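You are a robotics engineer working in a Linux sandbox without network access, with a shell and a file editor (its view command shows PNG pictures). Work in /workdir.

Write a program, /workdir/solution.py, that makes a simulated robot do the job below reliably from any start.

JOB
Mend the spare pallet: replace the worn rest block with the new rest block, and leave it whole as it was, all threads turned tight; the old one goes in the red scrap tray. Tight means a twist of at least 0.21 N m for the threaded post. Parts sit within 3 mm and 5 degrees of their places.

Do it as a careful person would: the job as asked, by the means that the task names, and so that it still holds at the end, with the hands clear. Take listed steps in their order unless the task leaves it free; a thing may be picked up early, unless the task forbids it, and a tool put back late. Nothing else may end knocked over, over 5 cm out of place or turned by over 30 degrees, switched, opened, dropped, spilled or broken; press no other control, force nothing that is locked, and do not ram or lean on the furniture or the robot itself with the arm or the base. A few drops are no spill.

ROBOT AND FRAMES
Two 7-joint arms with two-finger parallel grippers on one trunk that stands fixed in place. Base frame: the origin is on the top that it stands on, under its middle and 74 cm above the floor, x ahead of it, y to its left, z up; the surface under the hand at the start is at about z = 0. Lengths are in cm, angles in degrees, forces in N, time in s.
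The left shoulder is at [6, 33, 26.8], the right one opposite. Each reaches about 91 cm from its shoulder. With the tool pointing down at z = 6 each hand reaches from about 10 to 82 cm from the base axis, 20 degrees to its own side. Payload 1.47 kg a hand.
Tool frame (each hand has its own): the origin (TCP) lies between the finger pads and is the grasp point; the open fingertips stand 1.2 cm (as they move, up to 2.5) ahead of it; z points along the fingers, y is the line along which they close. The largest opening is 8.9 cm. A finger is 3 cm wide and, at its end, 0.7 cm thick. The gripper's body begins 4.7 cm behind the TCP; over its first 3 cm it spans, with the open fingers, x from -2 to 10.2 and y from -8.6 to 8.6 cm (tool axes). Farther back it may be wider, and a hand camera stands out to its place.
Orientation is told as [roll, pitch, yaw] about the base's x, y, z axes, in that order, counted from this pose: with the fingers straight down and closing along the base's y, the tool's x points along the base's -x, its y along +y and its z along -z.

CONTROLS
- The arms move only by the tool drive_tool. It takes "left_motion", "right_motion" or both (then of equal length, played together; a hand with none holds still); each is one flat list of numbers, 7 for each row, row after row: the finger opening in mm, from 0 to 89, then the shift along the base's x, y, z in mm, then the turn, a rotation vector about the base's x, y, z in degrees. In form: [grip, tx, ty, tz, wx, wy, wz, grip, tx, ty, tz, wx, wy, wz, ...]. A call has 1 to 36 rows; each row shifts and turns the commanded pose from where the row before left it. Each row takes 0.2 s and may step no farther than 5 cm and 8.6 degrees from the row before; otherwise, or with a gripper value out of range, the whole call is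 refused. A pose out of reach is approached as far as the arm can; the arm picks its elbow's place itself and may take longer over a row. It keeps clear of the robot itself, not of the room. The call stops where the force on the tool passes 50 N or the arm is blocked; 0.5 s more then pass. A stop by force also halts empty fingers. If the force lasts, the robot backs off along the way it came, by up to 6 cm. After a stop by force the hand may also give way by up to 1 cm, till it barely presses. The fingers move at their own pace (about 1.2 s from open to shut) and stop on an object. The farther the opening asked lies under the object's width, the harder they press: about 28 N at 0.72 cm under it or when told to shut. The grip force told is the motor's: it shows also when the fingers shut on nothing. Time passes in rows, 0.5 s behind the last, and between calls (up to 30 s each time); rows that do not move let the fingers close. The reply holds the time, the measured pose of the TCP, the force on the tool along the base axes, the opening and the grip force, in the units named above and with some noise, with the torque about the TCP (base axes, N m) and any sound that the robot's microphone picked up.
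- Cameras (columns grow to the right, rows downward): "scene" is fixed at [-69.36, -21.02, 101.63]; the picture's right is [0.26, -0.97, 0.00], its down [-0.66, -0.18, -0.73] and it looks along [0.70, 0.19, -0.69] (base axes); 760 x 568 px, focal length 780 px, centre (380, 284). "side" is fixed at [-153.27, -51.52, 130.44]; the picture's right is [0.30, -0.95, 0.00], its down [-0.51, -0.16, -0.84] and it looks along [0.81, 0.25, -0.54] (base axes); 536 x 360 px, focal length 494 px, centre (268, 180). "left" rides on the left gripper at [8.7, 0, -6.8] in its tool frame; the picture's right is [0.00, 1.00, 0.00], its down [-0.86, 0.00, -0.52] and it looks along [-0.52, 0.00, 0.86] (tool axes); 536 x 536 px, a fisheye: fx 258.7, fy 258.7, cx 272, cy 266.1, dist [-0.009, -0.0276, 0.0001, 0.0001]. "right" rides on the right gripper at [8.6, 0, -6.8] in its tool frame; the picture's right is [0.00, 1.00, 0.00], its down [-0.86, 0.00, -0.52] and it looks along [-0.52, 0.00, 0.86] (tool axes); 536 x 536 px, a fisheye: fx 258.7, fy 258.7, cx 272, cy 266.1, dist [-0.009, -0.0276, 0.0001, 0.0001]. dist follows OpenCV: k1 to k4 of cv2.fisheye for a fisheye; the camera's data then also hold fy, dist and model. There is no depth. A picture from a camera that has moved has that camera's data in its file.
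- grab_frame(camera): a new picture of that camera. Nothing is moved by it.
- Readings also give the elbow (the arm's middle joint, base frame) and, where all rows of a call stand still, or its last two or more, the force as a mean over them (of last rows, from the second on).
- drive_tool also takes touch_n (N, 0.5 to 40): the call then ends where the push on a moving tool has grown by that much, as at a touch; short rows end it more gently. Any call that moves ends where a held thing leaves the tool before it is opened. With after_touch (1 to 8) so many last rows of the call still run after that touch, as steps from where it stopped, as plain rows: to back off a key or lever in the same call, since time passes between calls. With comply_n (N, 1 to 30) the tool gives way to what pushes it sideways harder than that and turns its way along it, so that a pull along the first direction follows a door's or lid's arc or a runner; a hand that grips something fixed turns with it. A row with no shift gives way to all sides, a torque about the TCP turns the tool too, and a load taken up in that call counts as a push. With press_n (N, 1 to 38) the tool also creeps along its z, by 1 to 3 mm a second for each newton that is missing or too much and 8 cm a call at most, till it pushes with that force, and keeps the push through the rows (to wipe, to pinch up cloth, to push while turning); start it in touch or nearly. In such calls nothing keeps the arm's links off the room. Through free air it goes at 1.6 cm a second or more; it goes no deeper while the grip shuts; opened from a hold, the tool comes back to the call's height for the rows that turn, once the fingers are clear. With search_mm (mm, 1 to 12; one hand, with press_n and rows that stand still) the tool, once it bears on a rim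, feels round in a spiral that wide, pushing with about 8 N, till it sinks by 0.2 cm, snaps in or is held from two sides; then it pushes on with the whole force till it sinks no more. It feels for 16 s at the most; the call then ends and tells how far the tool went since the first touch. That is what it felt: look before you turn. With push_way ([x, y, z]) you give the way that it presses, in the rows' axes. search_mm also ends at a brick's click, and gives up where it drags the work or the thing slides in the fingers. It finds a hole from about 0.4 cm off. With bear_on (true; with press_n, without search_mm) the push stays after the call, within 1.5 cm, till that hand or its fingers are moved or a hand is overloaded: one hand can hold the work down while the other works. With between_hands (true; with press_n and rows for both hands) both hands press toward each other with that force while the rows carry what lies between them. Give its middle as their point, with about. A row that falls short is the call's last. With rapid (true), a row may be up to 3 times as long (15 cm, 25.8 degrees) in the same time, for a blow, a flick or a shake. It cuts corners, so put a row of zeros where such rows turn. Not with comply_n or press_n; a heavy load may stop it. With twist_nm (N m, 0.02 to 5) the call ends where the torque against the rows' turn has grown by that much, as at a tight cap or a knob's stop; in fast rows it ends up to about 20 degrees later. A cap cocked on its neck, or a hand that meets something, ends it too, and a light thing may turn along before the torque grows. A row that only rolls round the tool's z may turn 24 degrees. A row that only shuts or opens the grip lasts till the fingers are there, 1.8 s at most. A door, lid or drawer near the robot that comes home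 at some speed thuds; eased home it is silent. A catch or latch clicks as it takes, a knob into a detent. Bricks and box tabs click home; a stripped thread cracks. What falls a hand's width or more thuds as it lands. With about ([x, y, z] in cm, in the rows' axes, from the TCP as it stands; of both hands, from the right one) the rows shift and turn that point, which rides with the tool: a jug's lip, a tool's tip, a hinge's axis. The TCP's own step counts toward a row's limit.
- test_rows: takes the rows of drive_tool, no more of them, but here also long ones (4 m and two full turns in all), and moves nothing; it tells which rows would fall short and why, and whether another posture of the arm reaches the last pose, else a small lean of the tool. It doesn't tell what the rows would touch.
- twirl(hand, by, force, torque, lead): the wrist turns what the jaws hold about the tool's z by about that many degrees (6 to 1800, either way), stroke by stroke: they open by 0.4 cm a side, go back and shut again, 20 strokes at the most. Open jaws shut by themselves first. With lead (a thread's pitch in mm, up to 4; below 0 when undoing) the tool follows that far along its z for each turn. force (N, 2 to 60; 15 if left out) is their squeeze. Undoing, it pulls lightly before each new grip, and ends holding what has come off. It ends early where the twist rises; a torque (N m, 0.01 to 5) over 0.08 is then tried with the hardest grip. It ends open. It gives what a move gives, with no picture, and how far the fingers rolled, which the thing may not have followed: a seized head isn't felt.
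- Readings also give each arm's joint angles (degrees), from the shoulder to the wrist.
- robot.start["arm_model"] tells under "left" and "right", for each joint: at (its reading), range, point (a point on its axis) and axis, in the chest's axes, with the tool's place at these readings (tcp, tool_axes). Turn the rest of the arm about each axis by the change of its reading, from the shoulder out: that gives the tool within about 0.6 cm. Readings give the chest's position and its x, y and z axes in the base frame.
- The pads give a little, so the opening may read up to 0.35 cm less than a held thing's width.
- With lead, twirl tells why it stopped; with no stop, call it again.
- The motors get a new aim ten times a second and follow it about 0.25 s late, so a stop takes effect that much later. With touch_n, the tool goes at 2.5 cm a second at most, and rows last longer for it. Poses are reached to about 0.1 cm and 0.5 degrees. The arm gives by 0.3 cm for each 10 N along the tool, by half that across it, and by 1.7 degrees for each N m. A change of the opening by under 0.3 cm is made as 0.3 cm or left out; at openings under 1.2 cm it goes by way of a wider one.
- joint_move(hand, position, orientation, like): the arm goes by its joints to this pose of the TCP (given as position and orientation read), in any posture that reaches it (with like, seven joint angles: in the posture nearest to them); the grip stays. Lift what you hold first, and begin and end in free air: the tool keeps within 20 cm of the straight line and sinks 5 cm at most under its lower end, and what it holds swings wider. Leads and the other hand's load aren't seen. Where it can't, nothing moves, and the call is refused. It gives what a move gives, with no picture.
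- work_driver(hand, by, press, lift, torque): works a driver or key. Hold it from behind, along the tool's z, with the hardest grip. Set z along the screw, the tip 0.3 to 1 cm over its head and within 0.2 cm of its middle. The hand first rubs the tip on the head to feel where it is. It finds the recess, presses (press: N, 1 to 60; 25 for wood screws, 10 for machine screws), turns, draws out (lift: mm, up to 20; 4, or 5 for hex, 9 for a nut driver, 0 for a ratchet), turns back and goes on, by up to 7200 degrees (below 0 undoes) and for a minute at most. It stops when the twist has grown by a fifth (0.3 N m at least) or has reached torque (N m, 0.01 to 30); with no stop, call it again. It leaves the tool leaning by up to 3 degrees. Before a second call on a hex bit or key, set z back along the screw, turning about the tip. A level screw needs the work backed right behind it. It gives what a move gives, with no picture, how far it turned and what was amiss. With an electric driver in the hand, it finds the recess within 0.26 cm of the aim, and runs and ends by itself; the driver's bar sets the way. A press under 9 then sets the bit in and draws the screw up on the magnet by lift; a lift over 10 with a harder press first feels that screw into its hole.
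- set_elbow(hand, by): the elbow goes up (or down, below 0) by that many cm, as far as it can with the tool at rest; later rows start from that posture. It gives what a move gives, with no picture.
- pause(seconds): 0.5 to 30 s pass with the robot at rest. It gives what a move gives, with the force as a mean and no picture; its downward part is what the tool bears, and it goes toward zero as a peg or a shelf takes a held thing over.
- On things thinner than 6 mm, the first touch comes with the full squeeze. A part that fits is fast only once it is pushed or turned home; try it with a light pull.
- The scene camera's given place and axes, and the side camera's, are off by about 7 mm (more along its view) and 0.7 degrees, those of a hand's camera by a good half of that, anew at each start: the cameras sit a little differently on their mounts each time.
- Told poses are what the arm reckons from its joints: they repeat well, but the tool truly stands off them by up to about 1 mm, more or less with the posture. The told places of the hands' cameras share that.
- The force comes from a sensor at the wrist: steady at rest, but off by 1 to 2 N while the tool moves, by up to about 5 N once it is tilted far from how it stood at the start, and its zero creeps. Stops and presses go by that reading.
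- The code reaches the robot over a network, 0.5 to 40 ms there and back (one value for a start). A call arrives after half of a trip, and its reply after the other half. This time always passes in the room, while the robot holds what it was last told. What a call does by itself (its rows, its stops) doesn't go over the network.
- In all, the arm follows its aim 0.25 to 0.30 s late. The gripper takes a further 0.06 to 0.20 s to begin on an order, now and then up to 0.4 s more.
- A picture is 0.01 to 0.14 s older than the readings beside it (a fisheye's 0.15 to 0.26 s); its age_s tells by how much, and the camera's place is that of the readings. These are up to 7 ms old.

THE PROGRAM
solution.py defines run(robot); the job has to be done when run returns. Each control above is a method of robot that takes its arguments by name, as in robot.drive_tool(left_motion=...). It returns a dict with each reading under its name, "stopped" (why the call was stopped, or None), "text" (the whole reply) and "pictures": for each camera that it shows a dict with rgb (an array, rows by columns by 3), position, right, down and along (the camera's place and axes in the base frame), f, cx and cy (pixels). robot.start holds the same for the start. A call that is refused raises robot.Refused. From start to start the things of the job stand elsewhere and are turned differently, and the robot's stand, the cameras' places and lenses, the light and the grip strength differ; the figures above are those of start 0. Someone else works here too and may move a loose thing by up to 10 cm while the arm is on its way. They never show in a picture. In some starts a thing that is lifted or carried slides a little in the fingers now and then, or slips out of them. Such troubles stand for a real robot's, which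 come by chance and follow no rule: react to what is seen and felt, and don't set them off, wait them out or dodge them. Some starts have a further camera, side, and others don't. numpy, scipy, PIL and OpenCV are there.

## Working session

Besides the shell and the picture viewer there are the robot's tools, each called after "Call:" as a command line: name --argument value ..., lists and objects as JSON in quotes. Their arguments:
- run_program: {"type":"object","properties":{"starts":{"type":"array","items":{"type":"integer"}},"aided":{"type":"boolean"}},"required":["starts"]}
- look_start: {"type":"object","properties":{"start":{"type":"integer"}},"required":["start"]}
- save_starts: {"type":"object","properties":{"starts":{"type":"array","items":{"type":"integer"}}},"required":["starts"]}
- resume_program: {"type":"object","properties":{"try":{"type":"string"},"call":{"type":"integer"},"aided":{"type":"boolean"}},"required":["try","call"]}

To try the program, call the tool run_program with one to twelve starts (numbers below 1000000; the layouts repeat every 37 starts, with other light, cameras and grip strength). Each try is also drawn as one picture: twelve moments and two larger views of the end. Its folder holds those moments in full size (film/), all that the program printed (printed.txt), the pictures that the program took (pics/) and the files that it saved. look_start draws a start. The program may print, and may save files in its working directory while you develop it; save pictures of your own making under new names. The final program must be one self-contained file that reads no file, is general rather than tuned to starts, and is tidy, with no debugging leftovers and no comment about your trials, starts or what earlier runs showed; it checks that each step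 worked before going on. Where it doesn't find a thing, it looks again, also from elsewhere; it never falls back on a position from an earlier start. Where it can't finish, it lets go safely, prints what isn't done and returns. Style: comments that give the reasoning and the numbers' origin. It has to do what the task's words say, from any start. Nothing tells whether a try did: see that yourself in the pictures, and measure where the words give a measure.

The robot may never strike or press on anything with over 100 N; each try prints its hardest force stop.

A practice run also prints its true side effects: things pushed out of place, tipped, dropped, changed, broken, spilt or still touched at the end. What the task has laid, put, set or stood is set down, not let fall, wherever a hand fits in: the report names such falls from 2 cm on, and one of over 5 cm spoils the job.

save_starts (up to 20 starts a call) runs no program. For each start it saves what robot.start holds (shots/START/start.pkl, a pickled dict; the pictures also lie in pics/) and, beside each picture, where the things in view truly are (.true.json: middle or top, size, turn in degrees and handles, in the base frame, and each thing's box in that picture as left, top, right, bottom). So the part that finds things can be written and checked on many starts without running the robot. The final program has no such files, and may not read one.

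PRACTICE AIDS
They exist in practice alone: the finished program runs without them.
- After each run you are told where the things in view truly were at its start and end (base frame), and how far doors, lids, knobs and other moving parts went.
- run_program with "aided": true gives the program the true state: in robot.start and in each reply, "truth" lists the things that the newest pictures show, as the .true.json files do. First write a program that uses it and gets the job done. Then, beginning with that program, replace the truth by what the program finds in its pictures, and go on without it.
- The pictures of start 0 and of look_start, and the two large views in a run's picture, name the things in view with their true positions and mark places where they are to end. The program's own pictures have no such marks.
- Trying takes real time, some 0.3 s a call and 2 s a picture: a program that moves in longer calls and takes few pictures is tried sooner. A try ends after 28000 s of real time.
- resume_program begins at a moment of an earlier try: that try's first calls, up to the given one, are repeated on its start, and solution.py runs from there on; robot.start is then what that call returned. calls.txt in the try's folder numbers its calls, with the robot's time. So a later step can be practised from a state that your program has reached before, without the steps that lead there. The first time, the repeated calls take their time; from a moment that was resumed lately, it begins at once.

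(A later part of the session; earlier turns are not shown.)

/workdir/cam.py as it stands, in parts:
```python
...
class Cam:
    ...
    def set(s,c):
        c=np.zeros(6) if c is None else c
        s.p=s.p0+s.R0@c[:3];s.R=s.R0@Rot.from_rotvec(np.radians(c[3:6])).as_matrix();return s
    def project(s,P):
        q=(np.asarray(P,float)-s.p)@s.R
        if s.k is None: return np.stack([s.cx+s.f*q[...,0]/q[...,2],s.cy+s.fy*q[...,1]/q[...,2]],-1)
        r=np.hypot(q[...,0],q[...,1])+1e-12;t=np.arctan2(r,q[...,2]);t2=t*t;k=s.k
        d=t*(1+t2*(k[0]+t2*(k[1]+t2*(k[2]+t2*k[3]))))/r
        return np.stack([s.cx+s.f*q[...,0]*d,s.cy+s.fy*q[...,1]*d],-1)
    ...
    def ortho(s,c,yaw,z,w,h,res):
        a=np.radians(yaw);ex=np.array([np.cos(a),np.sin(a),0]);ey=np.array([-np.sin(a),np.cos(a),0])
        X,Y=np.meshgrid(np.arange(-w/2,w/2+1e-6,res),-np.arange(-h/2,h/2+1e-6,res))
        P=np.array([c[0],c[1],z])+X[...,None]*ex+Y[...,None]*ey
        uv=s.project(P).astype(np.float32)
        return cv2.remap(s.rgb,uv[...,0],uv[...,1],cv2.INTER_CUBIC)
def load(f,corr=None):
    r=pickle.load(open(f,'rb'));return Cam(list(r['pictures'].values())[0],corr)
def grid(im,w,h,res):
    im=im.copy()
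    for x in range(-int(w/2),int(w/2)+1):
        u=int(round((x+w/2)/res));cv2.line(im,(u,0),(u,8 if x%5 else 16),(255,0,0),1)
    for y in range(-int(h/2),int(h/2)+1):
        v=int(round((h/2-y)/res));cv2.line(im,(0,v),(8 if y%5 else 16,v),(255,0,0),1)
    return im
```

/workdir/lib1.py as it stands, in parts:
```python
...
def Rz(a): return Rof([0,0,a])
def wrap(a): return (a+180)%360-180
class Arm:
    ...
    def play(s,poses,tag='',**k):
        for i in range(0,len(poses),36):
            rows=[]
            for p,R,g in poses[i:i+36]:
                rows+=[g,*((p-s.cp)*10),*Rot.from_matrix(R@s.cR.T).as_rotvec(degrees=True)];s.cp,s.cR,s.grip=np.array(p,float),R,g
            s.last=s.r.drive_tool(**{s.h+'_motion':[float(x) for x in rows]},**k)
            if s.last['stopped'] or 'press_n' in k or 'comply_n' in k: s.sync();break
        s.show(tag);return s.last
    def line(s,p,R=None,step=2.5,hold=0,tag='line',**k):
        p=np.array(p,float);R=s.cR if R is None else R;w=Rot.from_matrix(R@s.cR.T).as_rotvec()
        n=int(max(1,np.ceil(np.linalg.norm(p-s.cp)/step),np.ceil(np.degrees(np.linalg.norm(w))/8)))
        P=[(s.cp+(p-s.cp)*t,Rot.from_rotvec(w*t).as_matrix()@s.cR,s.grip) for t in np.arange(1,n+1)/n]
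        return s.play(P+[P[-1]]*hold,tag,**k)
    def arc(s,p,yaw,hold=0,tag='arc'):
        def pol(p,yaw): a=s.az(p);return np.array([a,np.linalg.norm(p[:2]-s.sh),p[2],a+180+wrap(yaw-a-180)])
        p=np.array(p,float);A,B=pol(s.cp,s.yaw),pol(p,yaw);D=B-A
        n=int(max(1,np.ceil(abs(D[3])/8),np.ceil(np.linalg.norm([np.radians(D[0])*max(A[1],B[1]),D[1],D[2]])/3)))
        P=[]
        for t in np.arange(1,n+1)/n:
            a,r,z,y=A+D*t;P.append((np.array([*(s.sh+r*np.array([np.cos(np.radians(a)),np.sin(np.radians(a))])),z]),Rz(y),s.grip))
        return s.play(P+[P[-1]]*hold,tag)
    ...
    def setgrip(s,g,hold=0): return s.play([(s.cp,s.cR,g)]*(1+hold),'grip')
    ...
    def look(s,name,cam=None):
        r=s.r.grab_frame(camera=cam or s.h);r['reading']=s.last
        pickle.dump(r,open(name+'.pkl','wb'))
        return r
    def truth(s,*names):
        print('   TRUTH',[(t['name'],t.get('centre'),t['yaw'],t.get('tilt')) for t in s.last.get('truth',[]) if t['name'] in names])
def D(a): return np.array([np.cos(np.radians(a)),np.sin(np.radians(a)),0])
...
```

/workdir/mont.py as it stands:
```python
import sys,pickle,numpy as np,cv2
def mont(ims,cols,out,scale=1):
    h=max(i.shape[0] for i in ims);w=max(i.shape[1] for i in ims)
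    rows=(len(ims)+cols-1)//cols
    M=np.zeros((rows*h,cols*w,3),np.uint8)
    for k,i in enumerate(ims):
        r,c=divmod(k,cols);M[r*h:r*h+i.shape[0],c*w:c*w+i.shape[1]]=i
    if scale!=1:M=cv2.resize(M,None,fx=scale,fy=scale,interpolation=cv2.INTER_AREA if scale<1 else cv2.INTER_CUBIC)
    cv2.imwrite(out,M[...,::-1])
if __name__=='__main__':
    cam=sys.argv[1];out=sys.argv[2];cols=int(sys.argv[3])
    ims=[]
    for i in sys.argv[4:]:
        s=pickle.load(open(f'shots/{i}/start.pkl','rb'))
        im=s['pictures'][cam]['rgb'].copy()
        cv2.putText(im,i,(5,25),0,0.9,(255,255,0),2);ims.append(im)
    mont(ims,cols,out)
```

View /workdir/v/a.png

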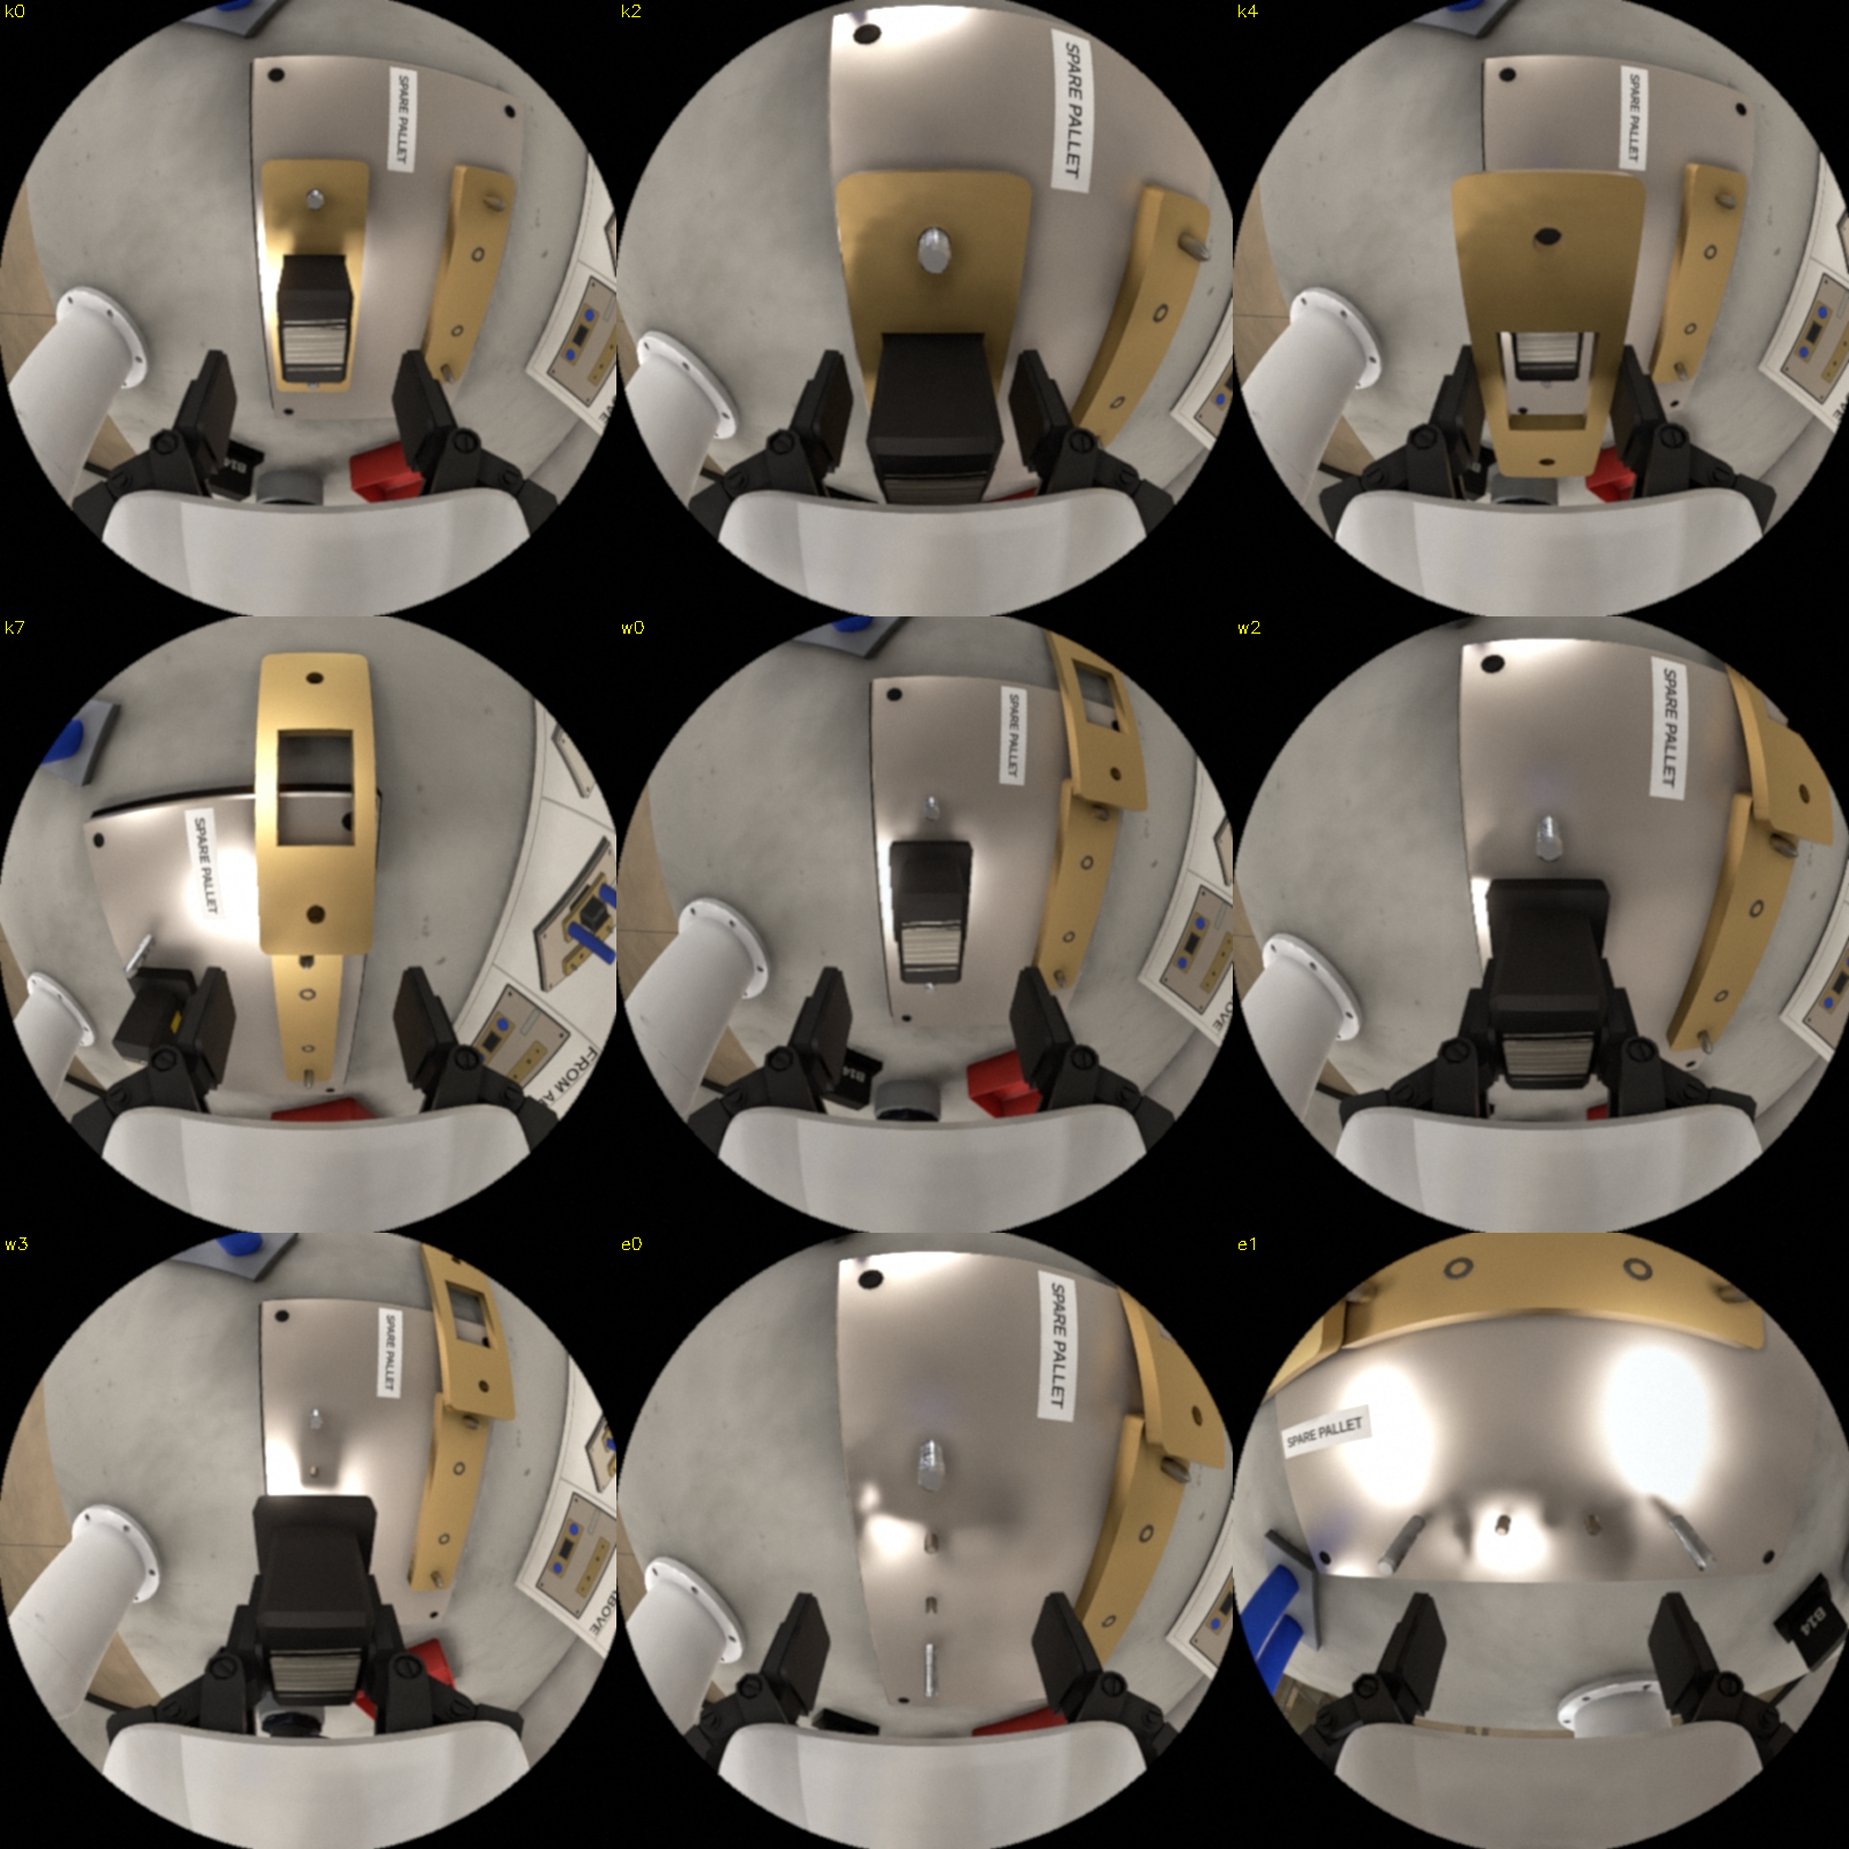

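```bash
cd /workdir; cat > t2.py <<'E'
from cam import *
from scipy.optimize import least_squares
from scipy.ndimage import map_coordinates
import glob
fs=['runs/006_start2/c%d.pkl'%i for i in range(5)]+['runs/010_start2/%s.pkl'%n for n in 'k0 k1 k2 k4 k7 w0 w2 w3 e0 e1'.split()]
cams=[load(f) for f in fs]
def fr(x):
    a=np.radians(x[2]);return np.array([x[0],x[1],2.4]),np.array([np.cos(a),np.sin(a),0]),np.array([-np.sin(a),np.cos(a),0])
def hole(c,P,R=1.2,res=0.04):
    g=c.ortho(P,0,P[2],2*R+1.6,2*R+1.6,res).astype(np.float32).mean(2)
    n=int(0.8/res);yy,xx=np.mgrid[-n:n+1,-n:n+1]*res;T=(np.hypot(xx,yy)>0.48).astype(np.float32)
    m=cv2.matchTemplate(g,cv2.GaussianBlur(T,(0,0),1.5),cv2.TM_CCOEFF_NORMED);_,s,_,(u,v)=cv2.minMaxLoc(m)
    cen=np.array([u+n,v+n],float)
    th=np.arange(24)*np.pi/12;d=np.stack([np.cos(th),np.sin(th)],1);rr=np.arange(0.1,0.8,0.02)/res
    for it in range(2):
        pr=map_coordinates(g,[cen[1]+d[:,1,None]*rr,cen[0]+d[:,0,None]*rr],order=1)
        lo=pr[:,:4].mean();hi=pr[:,-4:].mean(1)
        r=rr[0]+(1-np.clip((pr-lo)/(hi[:,None]-lo),0,1)).sum(1)*(rr[1]-rr[0])
        cen+=2*(r[:,None]*d).mean(0)
    q=P+np.array([(cen[0]*res-R-0.8),-(cen[1]*res-R-0.8),0])
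    return s,c.project(q),r.mean()*res,r.std()*res
x=np.array([*np.load('corr2.npy'),30.7,18.75,-135,13.25,7.5])
obs=[]
for i,c in enumerate(cams):
    c.set(x[:6]);C,ex,ey=fr(x[6:])
    for sx,sy in [(1,1),(1,-1),(-1,1),(-1,-1)]:
        P=C+ex*13.25*sx+ey*7.5*sy;uv=c.project(P)
        if np.hypot(*(uv-268))>260: continue
        s,p,r,sd=hole(c,P)
        if s>0.8 and sd<0.06: obs.append((i,sx,sy,p,r))
def res(x):
    out=[];C,ex,ey=fr(x[6:])
    for i,sx,sy,p,_ in obs: out+=list(cams[i].set(x[:6]).project(C+ex*x[9]*sx+ey*x[10]*sy)-p)
    return np.array(out)
allobs=obs
for name,obs in (('first5',[o for o in allobs if o[0]<5]),('all',allobs)):
    r=least_squares(res,x,loss='soft_l1',f_scale=0.3)
    np.set_printoptions(suppress=True,linewidth=200)
    print(name,len(obs),r.x.round(3),np.abs(r.fun).mean());print((np.sqrt(np.diag(np.linalg.inv(r.jac.T@r.jac)))*0.2).round(3))
for o,f in zip(obs,r.fun.reshape(-1,2)):print(o[:3],f.round(2),round(o[4],2),end='; ')
np.save('corr2.npy',r.x[:6]);np.save('pal2.npy',r.x[6:9])
for c in cams:c.set(r.x[:6])
from mont import mont
C,ex,ey=fr(r.x[6:]);S=C-ey*5.25
ims=[grid(cams[k].ortho(S,r.x[8],z,20,8,0.02),20,8,0.02) for k,z in ((7,4.6),(5,4.6),(13,2.4),(14,2.4),(10,9.0),(10,3.6))]
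mont(ims,2,'v/a.png')
E
python3 t2.py
```

```text
first5 17 [  -0.078   -0.115    0.088   -0.134    0.089    0.224   30.516   18.735 -135.085   13.083    7.381] 0.09665275414415847
[0.078 0.061 0.135 0.108 0.177 0.233 0.025 0.025 0.278 0.054 0.033]
all 39 [  -0.092   -0.051   -0.195   -0.119    0.136    0.2     30.54    18.697 -135.019   13.198    7.448] 0.18158117244039118
[0.016 0.015 0.016 0.029 0.039 0.064 0.009 0.008 0.074 0.011 0.007]
(0, 1, 1) [ 0.   -0.01] 0.42; (0, -1, 1) [-0.35 -0.04] 0.43; (0, -1, -1) [-0.3   0.11] 0.44; (1, 1, 1) [0.04 0.32] 0.44; (1, 1, -1) [0.17 0.09] 0.44; (1, -1, 1) [ 0.08 -0.09] 0.42; (1, -1, -1) [ 0.18 -0.05] 0.43; (2, 1, 1) [-0.25  0.07] 0.43; (2, -1, 1) [-0.17  0.19] 0.44; (2, -1, -1) [0.08 0.15] 0.45; (3, 1, 1) [ 0.02 -0.25] 0.45; (3, 1, -1) [-0.12  0.02] 0.45; (3, -1, 1) [-0.03 -0.11] 0.43; (4, 1, 1) [0.26 0.22] 0.42; (4, 1, -1) [0.03 0.35] 0.42; (4, -1, 1) [0.03 0.1 ] 0.41; (4, -1, -1) [-0.02  0.04] 0.42; (5, 1, -1) [ 0.34 -0.23] 0.44; (5, -1, 1) [-0.09  0.02] 0.47; (5, -1, -1) [ 0.43 -0.23] 0.48; (6, -1, -1) [ 0.1  -0.56] 0.49; (7, -1, -1) [-0.18 -0.12] 0.49; (8, 1, 1) [ 0.02 -0.  ] 0.44; (8, -1, 1) [-0.06  0.09] 0.46; (8, -1, -1) [-0.02 -0.14] 0.48; (9, 1, 1) [-0.03 -0.08] 0.45; (9, -1, -1) [-0.12  0.11] 0.49; (10, 1, -1) [0.4  0.16] 0.44; (10, -1, 1) [1.42 0.24] 0.4; (10, -1, -1) [ 0.22 -0.42] 0.47; (11, 1, 1) [-0.34 -0.33] 0.45; (11, -1, -1) [-0.27 -0.09] 0.5; (12, 1, 1) [-0.22 -0.01] 0.44; (12, -1, 1) [0.6 0.1] 0.4; (12, -1, -1) [-0.4  -0.02] 0.47; (13, 1, -1) [0.08 0.16] 0.45; (13, -1, -1) [-0.06  0.27] 0.49; (14, 1, -1) [-0.54 -0.13] 0.48; (14, -1, -1) [ 0.22 -0.12] 0.5; 
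```

View /workdir/v/a.png

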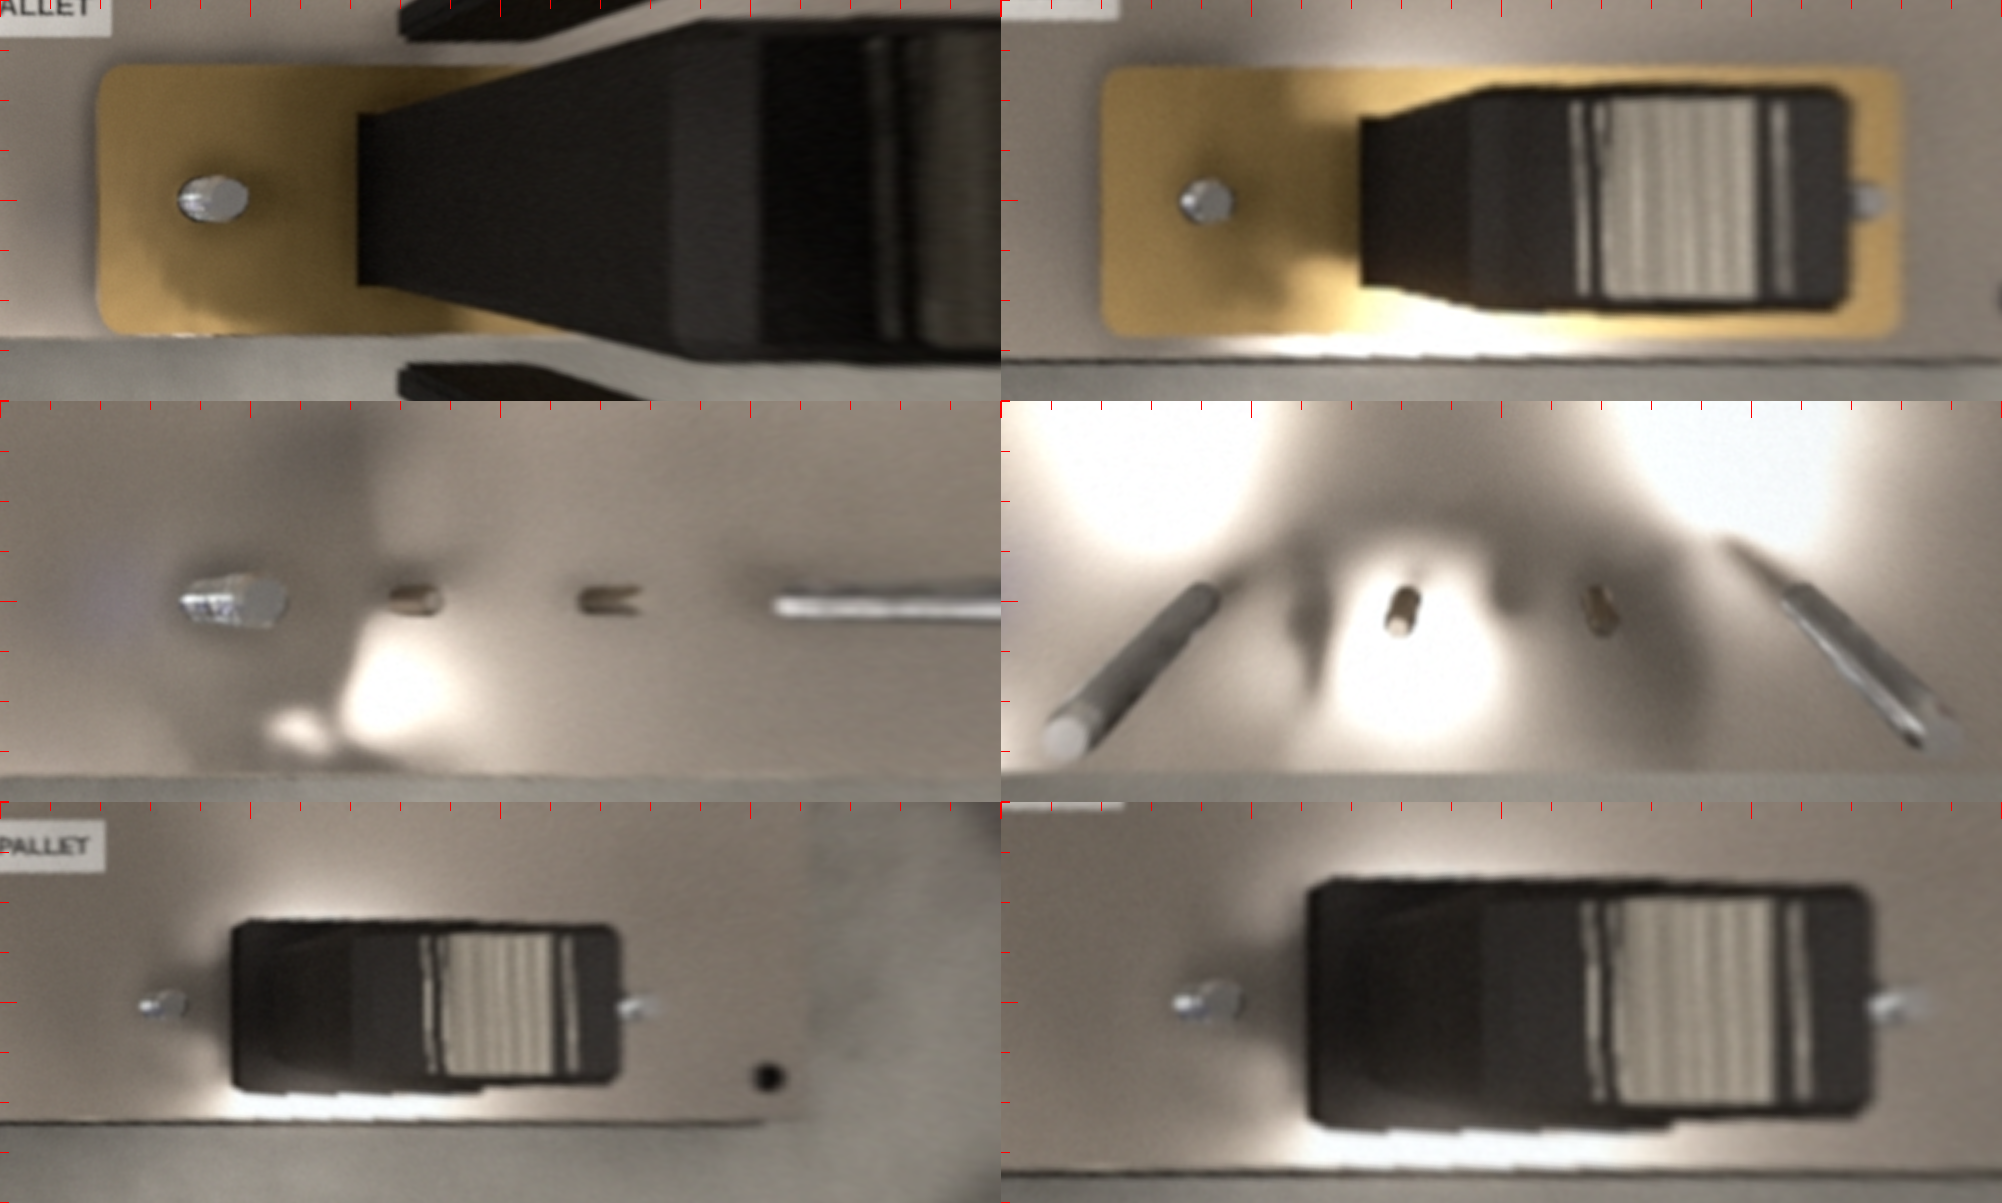

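```bash
cd /workdir; cat >> t2.py <<'E'
am=pickle.load(open('shots/2/start.pkl','rb'))['arm_model']['left']
def fk(q):
    R=np.eye(3);t=np.zeros(3)
    for a,p,d in zip(am['axis'],am['point'],np.array(q)-am['at']):
        a=np.array(a);Q=Rot.from_rotvec(a/np.linalg.norm(a)*np.radians(d)).as_matrix();p=np.array(p)
        t=t+R@(p-Q@p);R=R@Q
    return R@np.array(am['tcp'])+t+[0,0,26.8],R@np.array(am['tool_axes']).T
rd=[pickle.load(open(f,'rb'))['reading'] for f in fs]
P0=[c.p0.copy() for c in cams];RR=[c.R0.copy() for c in cams]
tcp=[np.array(r['left_position']) for r in rd];Q=[np.array(r['left_joint angles']) for r in rd]
print([ (fk(q)[0]-t).round(2) for q,t in zip(Q,tcp)][:5])
def res2(x,mode):
    for i,c in enumerate(cams):
        if mode=='tilt':
            W=Rot.from_rotvec([x[9],x[10],0],degrees=True).as_matrix();dp=0
        else:
            p0,R0=fk(Q[i]);p1,R1=fk(Q[i]+x[9:16]);W=R1@R0.T;dp=p1-p0
        c.R0=W@RR[i];c.p0=tcp[i]+dp+W@(P0[i]-tcp[i])
    return np.r_[res(np.r_[x[:9],13.2,7.45]),x[9:]*0.2/0.2,x[:6]*0.2/0.4]
for name,obs in (('first5',[o for o in allobs if o[0]<5]),('all',allobs)):
  for mode,n in (('tilt',2),('joint',7)):
    r=least_squares(res2,np.r_[x[:9],np.zeros(n)],loss='soft_l1',f_scale=0.3,args=(mode,))
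    print(name,mode,r.x.round(3),np.abs(r.fun[:2*len(obs)]).mean().round(3));print('     ',(np.sqrt(np.diag(np.linalg.inv(r.jac.T@r.jac)))*0.2).round(3))
    if mode=='joint':print('  dp',[(fk(Q[i]+r.x[9:])[0]-fk(Q[i])[0]).round(2) for i in (0,1,5,7,14)])
E
python3 t2.py | tail -11
```

```text
(0, 1, 1) [-0.   -0.02] 0.42; (0, -1, 1) [-0.35 -0.05] 0.43; (0, -1, -1) [-0.31  0.11] 0.43; (1, 1, 1) [0.04 0.32] 0.44; (1, 1, -1) [0.17 0.08] 0.44; (1, -1, 1) [ 0.08 -0.09] 0.42; (1, -1, -1) [ 0.18 -0.05] 0.43; (2, 1, 1) [-0.26  0.07] 0.43; (2, -1, 1) [-0.16  0.19] 0.44; (2, -1, -1) [0.08 0.15] 0.45; (3, 1, 1) [ 0.02 -0.26] 0.45; (3, 1, -1) [-0.12  0.02] 0.44; (3, -1, 1) [-0.03 -0.11] 0.43; (4, 1, 1) [0.26 0.23] 0.42; (4, 1, -1) [0.03 0.35] 0.42; (4, -1, 1) [0.03 0.1 ] 0.41; (4, -1, -1) [-0.02  0.04] 0.42; (5, 1, -1) [ 0.34 -0.23] 0.44; (5, -1, 1) [-0.09  0.01] 0.46; (5, -1, -1) [ 0.43 -0.23] 0.48; (6, -1, -1) [ 0.1  -0.56] 0.49; (7, -1, -1) [-0.18 -0.13] 0.49; (8, 1, 1) [0.02 0.  ] 0.43; (8, -1, 1) [-0.06  0.09] 0.46; (8, -1, -1) [-0.02 -0.13] 0.48; (9, 1, 1) [-0.03 -0.09] 0.44; (9, -1, -1) [-0.12  0.11] 0.48; (10, 1, -1) [0.4  0.17] 0.44; (10, -1, 1) [1.42 0.25] 0.4; (10, -1, -1) [ 0.22 -0.42] 0.47; (11, 1, 1) [-0.33 -0.32] 0.44; (11, -1, -1) [-0.28 -0.1 ] 0.49; (12, 1, 1) [-0.21 -0.01] 0.43; (12, -1, 1) [0.6  0.12] 0.4; (12, -1, -1) [-0.4  -0.03] 0.47; (13, 1, -1) [0.09 0.15] 0.45; (13, -1, -1) [-0.06  0.27] 0.49; (14, 1, -1) [-0.54 -0.13] 0.48; (14, -1, -1) [ 0.22 -0.12] 0.49; [array([-0.01,  0.01, -0.01]), array([-0.02,  0.  , -0.02]), array([-0.  , -0.04,  0.01]), array([ 0.01, -0.01,  0.01]), array([-0.03, -0.05, -0.01])]
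first5 tilt [  -0.086   -0.064   -0.195   -0.151    0.122    0.197   30.528   18.687 -135.049   -0.03     0.038] 0.119
      [0.078 0.063 0.025 0.111 0.165 0.201 0.053 0.049 0.242 0.104 0.1  ]
first5 joint [  -0.131    0.001   -0.268   -0.145    0.191    0.031   30.572   18.691 -134.828   -0.002    0.021    0.02     0.162    0.055   -0.209    0.02 ] 0.084
      [0.08  0.085 0.073 0.12  0.189 0.256 0.103 0.121 0.378 0.2   0.16  0.124 0.113 0.108 0.12  0.19 ]
  dp [array([ 0.03, -0.  , -0.1 ]), array([ 0.01, -0.03, -0.1 ]), array([-0.02,  0.02, -0.09]), array([-0.04,  0.05, -0.07]), array([-0.05, -0.  , -0.08])]
all tilt [  -0.097   -0.046   -0.198   -0.11     0.143    0.206   30.535   18.698 -135.023    0.005    0.012] 0.181
      [0.02  0.022 0.01  0.041 0.042 0.064 0.02  0.014 0.071 0.038 0.043]
all joint [  -0.092   -0.043   -0.171   -0.1      0.129    0.144   30.536   18.703 -134.937   -0.009   -0.108   -0.037    0.045    0.023    0.015   -0.013] 0.172
      [0.034 0.024 0.029 0.043 0.105 0.177 0.064 0.09  0.246 0.2   0.067 0.06  0.038 0.03  0.044 0.181]
  dp [array([-0.02,  0.01,  0.01]), array([-0.02,  0.02,  0.01]), array([-0.  ,  0.01,  0.01]), array([0.01, 0.02, 0.02]), array([-0.01, -0.  ,  0.01])]
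```

```bash
cd /workdir; python3 - <<'E'
s=open('lib1.py').read()
s=s.replace("""        for i in range(0,len(poses),36):
            rows=[]
            for p,R,g in poses[i:i+36]:""","""        for i in range(0,len(poses),36):
            rows=[]
            for p,R,g in poses[i:i+36]:
                g=min(g,89)""")
s=s.replace("""        p=np.array(p,float);A,B=pol(s.cp,s.yaw),pol(p,yaw);D=B-A""","""        if s.cR[2,2]<0.9999: s.line(s.cp,Rz(s.yaw))
        p=np.array(p,float);A,B=pol(s.cp,s.yaw),pol(p,yaw);D=B-A""")
open('lib1.py','w').write(s)
E
cat > probe.py <<'E'
def run(robot):
    T={}
    def upd(r):
        for t in r.get('truth',[]): T[t['name']]=t
    upd(robot.start)
    C=np.array(T['worn rest block']['centre'])*[1,1,0];py=T['worn rest block']['yaw']
    h='left' if C[1]>0 else 'right';a=Arm(robot,h)
    b=Arm(robot,'left' if h=='right' else 'right')
    if np.linalg.norm(b.p[:2]-C[:2])<50:
        b.line([*b.p[:2],38]);az=b.az(b.p);b.line([*(b.sh+D(az)[:2]*28),42])
    a.line([*a.p[:2],34])
    az=a.az(C);side=wrap(a.yaw-a.az(a.p)-180)
    k=0
    for rel,r,z in ((120,4,30),(60,2,25),(0,0,29),(-60,2,25),(-120,4,27)):
        rel*=np.sign(side)
        a.arc(C+D(az)*r+Z*z,az+180+rel,hold=2);upd(a.look('c%d'%k));k+=1
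    upd(a.look('scene','scene'))
    a.line([*a.cp[:2],30])
    for n,z in (('post stand',20),('red scrap tray',24)):
        if n in T:
            p=np.array(T[n].get('centre',T[n].get('top')))*[1,1,0]
            a.arc(p+Z*30,a.az(p)+180);a.line(p+Z*z,hold=2);upd(a.look(n.split()[-1]));a.line(p+Z*30)
    for it in range(3):
        t=T['new rest block'];p=np.array(t['centre'])*[1,1,0];y=t['yaw']
        if t['tilt']>5: print('TIPPED',t);break
        if abs(wrap(y-a.az(p)-180))>90:y+=180
        a.grip=60
        if it==0: a.arc(p+Z*30,y)
        else: a.arc(p+Z*16,y)
        a.line(p+Z*16,hold=2);r=a.look('b%d'%it);upd(r)
        t=T['new rest block'];q=np.array(t['centre'])*[1,1,0]
        if np.linalg.norm(q-p)>0.3: print('MOVED',p,q);continue
        if a.line(p+Z*5.2,touch_n=5)['stopped']:
            print('BLOCKED');a.truth('new rest block');a.line(p+Z*16);upd(a.last);continue
        a.setgrip(20,2);a.look('g%d'%it)
        def rel(tag):
            upd(a.last);t=T['new rest block'];print('INHAND',tag,(a.R.T@(np.array(t['centre'])-a.p)).round(2),round(wrap(t['yaw']-a.yaw)),t['tilt'],a.last[h+'_gripper_width'],a.last['stopped'] or '')
            return a.last['stopped']
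        rel('grip');ok=True
        for tag,f in (('2cm',lambda:a.line(p+Z*7.2,step=0.5)),('up',lambda:a.line(p+Z*28)),('over',lambda:a.arc(C+Z*28,y+30)),('back',lambda:a.arc(p+Z*28,y)),('down',lambda:a.line(p+Z*7,hold=2))):
            f()
            if rel(tag): ok=False;break
        a.look('h%d'%it)
        if ok:a.line(p+Z*3,step=0.4,touch_n=4)
        a.setgrip(60);a.line([*a.cp[:2],max(16,a.cp[2])]);a.look('z%d'%it);upd(a.last);a.truth('new rest block')
E
cat lib1.py probe.py > solution.py
```

```text
(no output)
```

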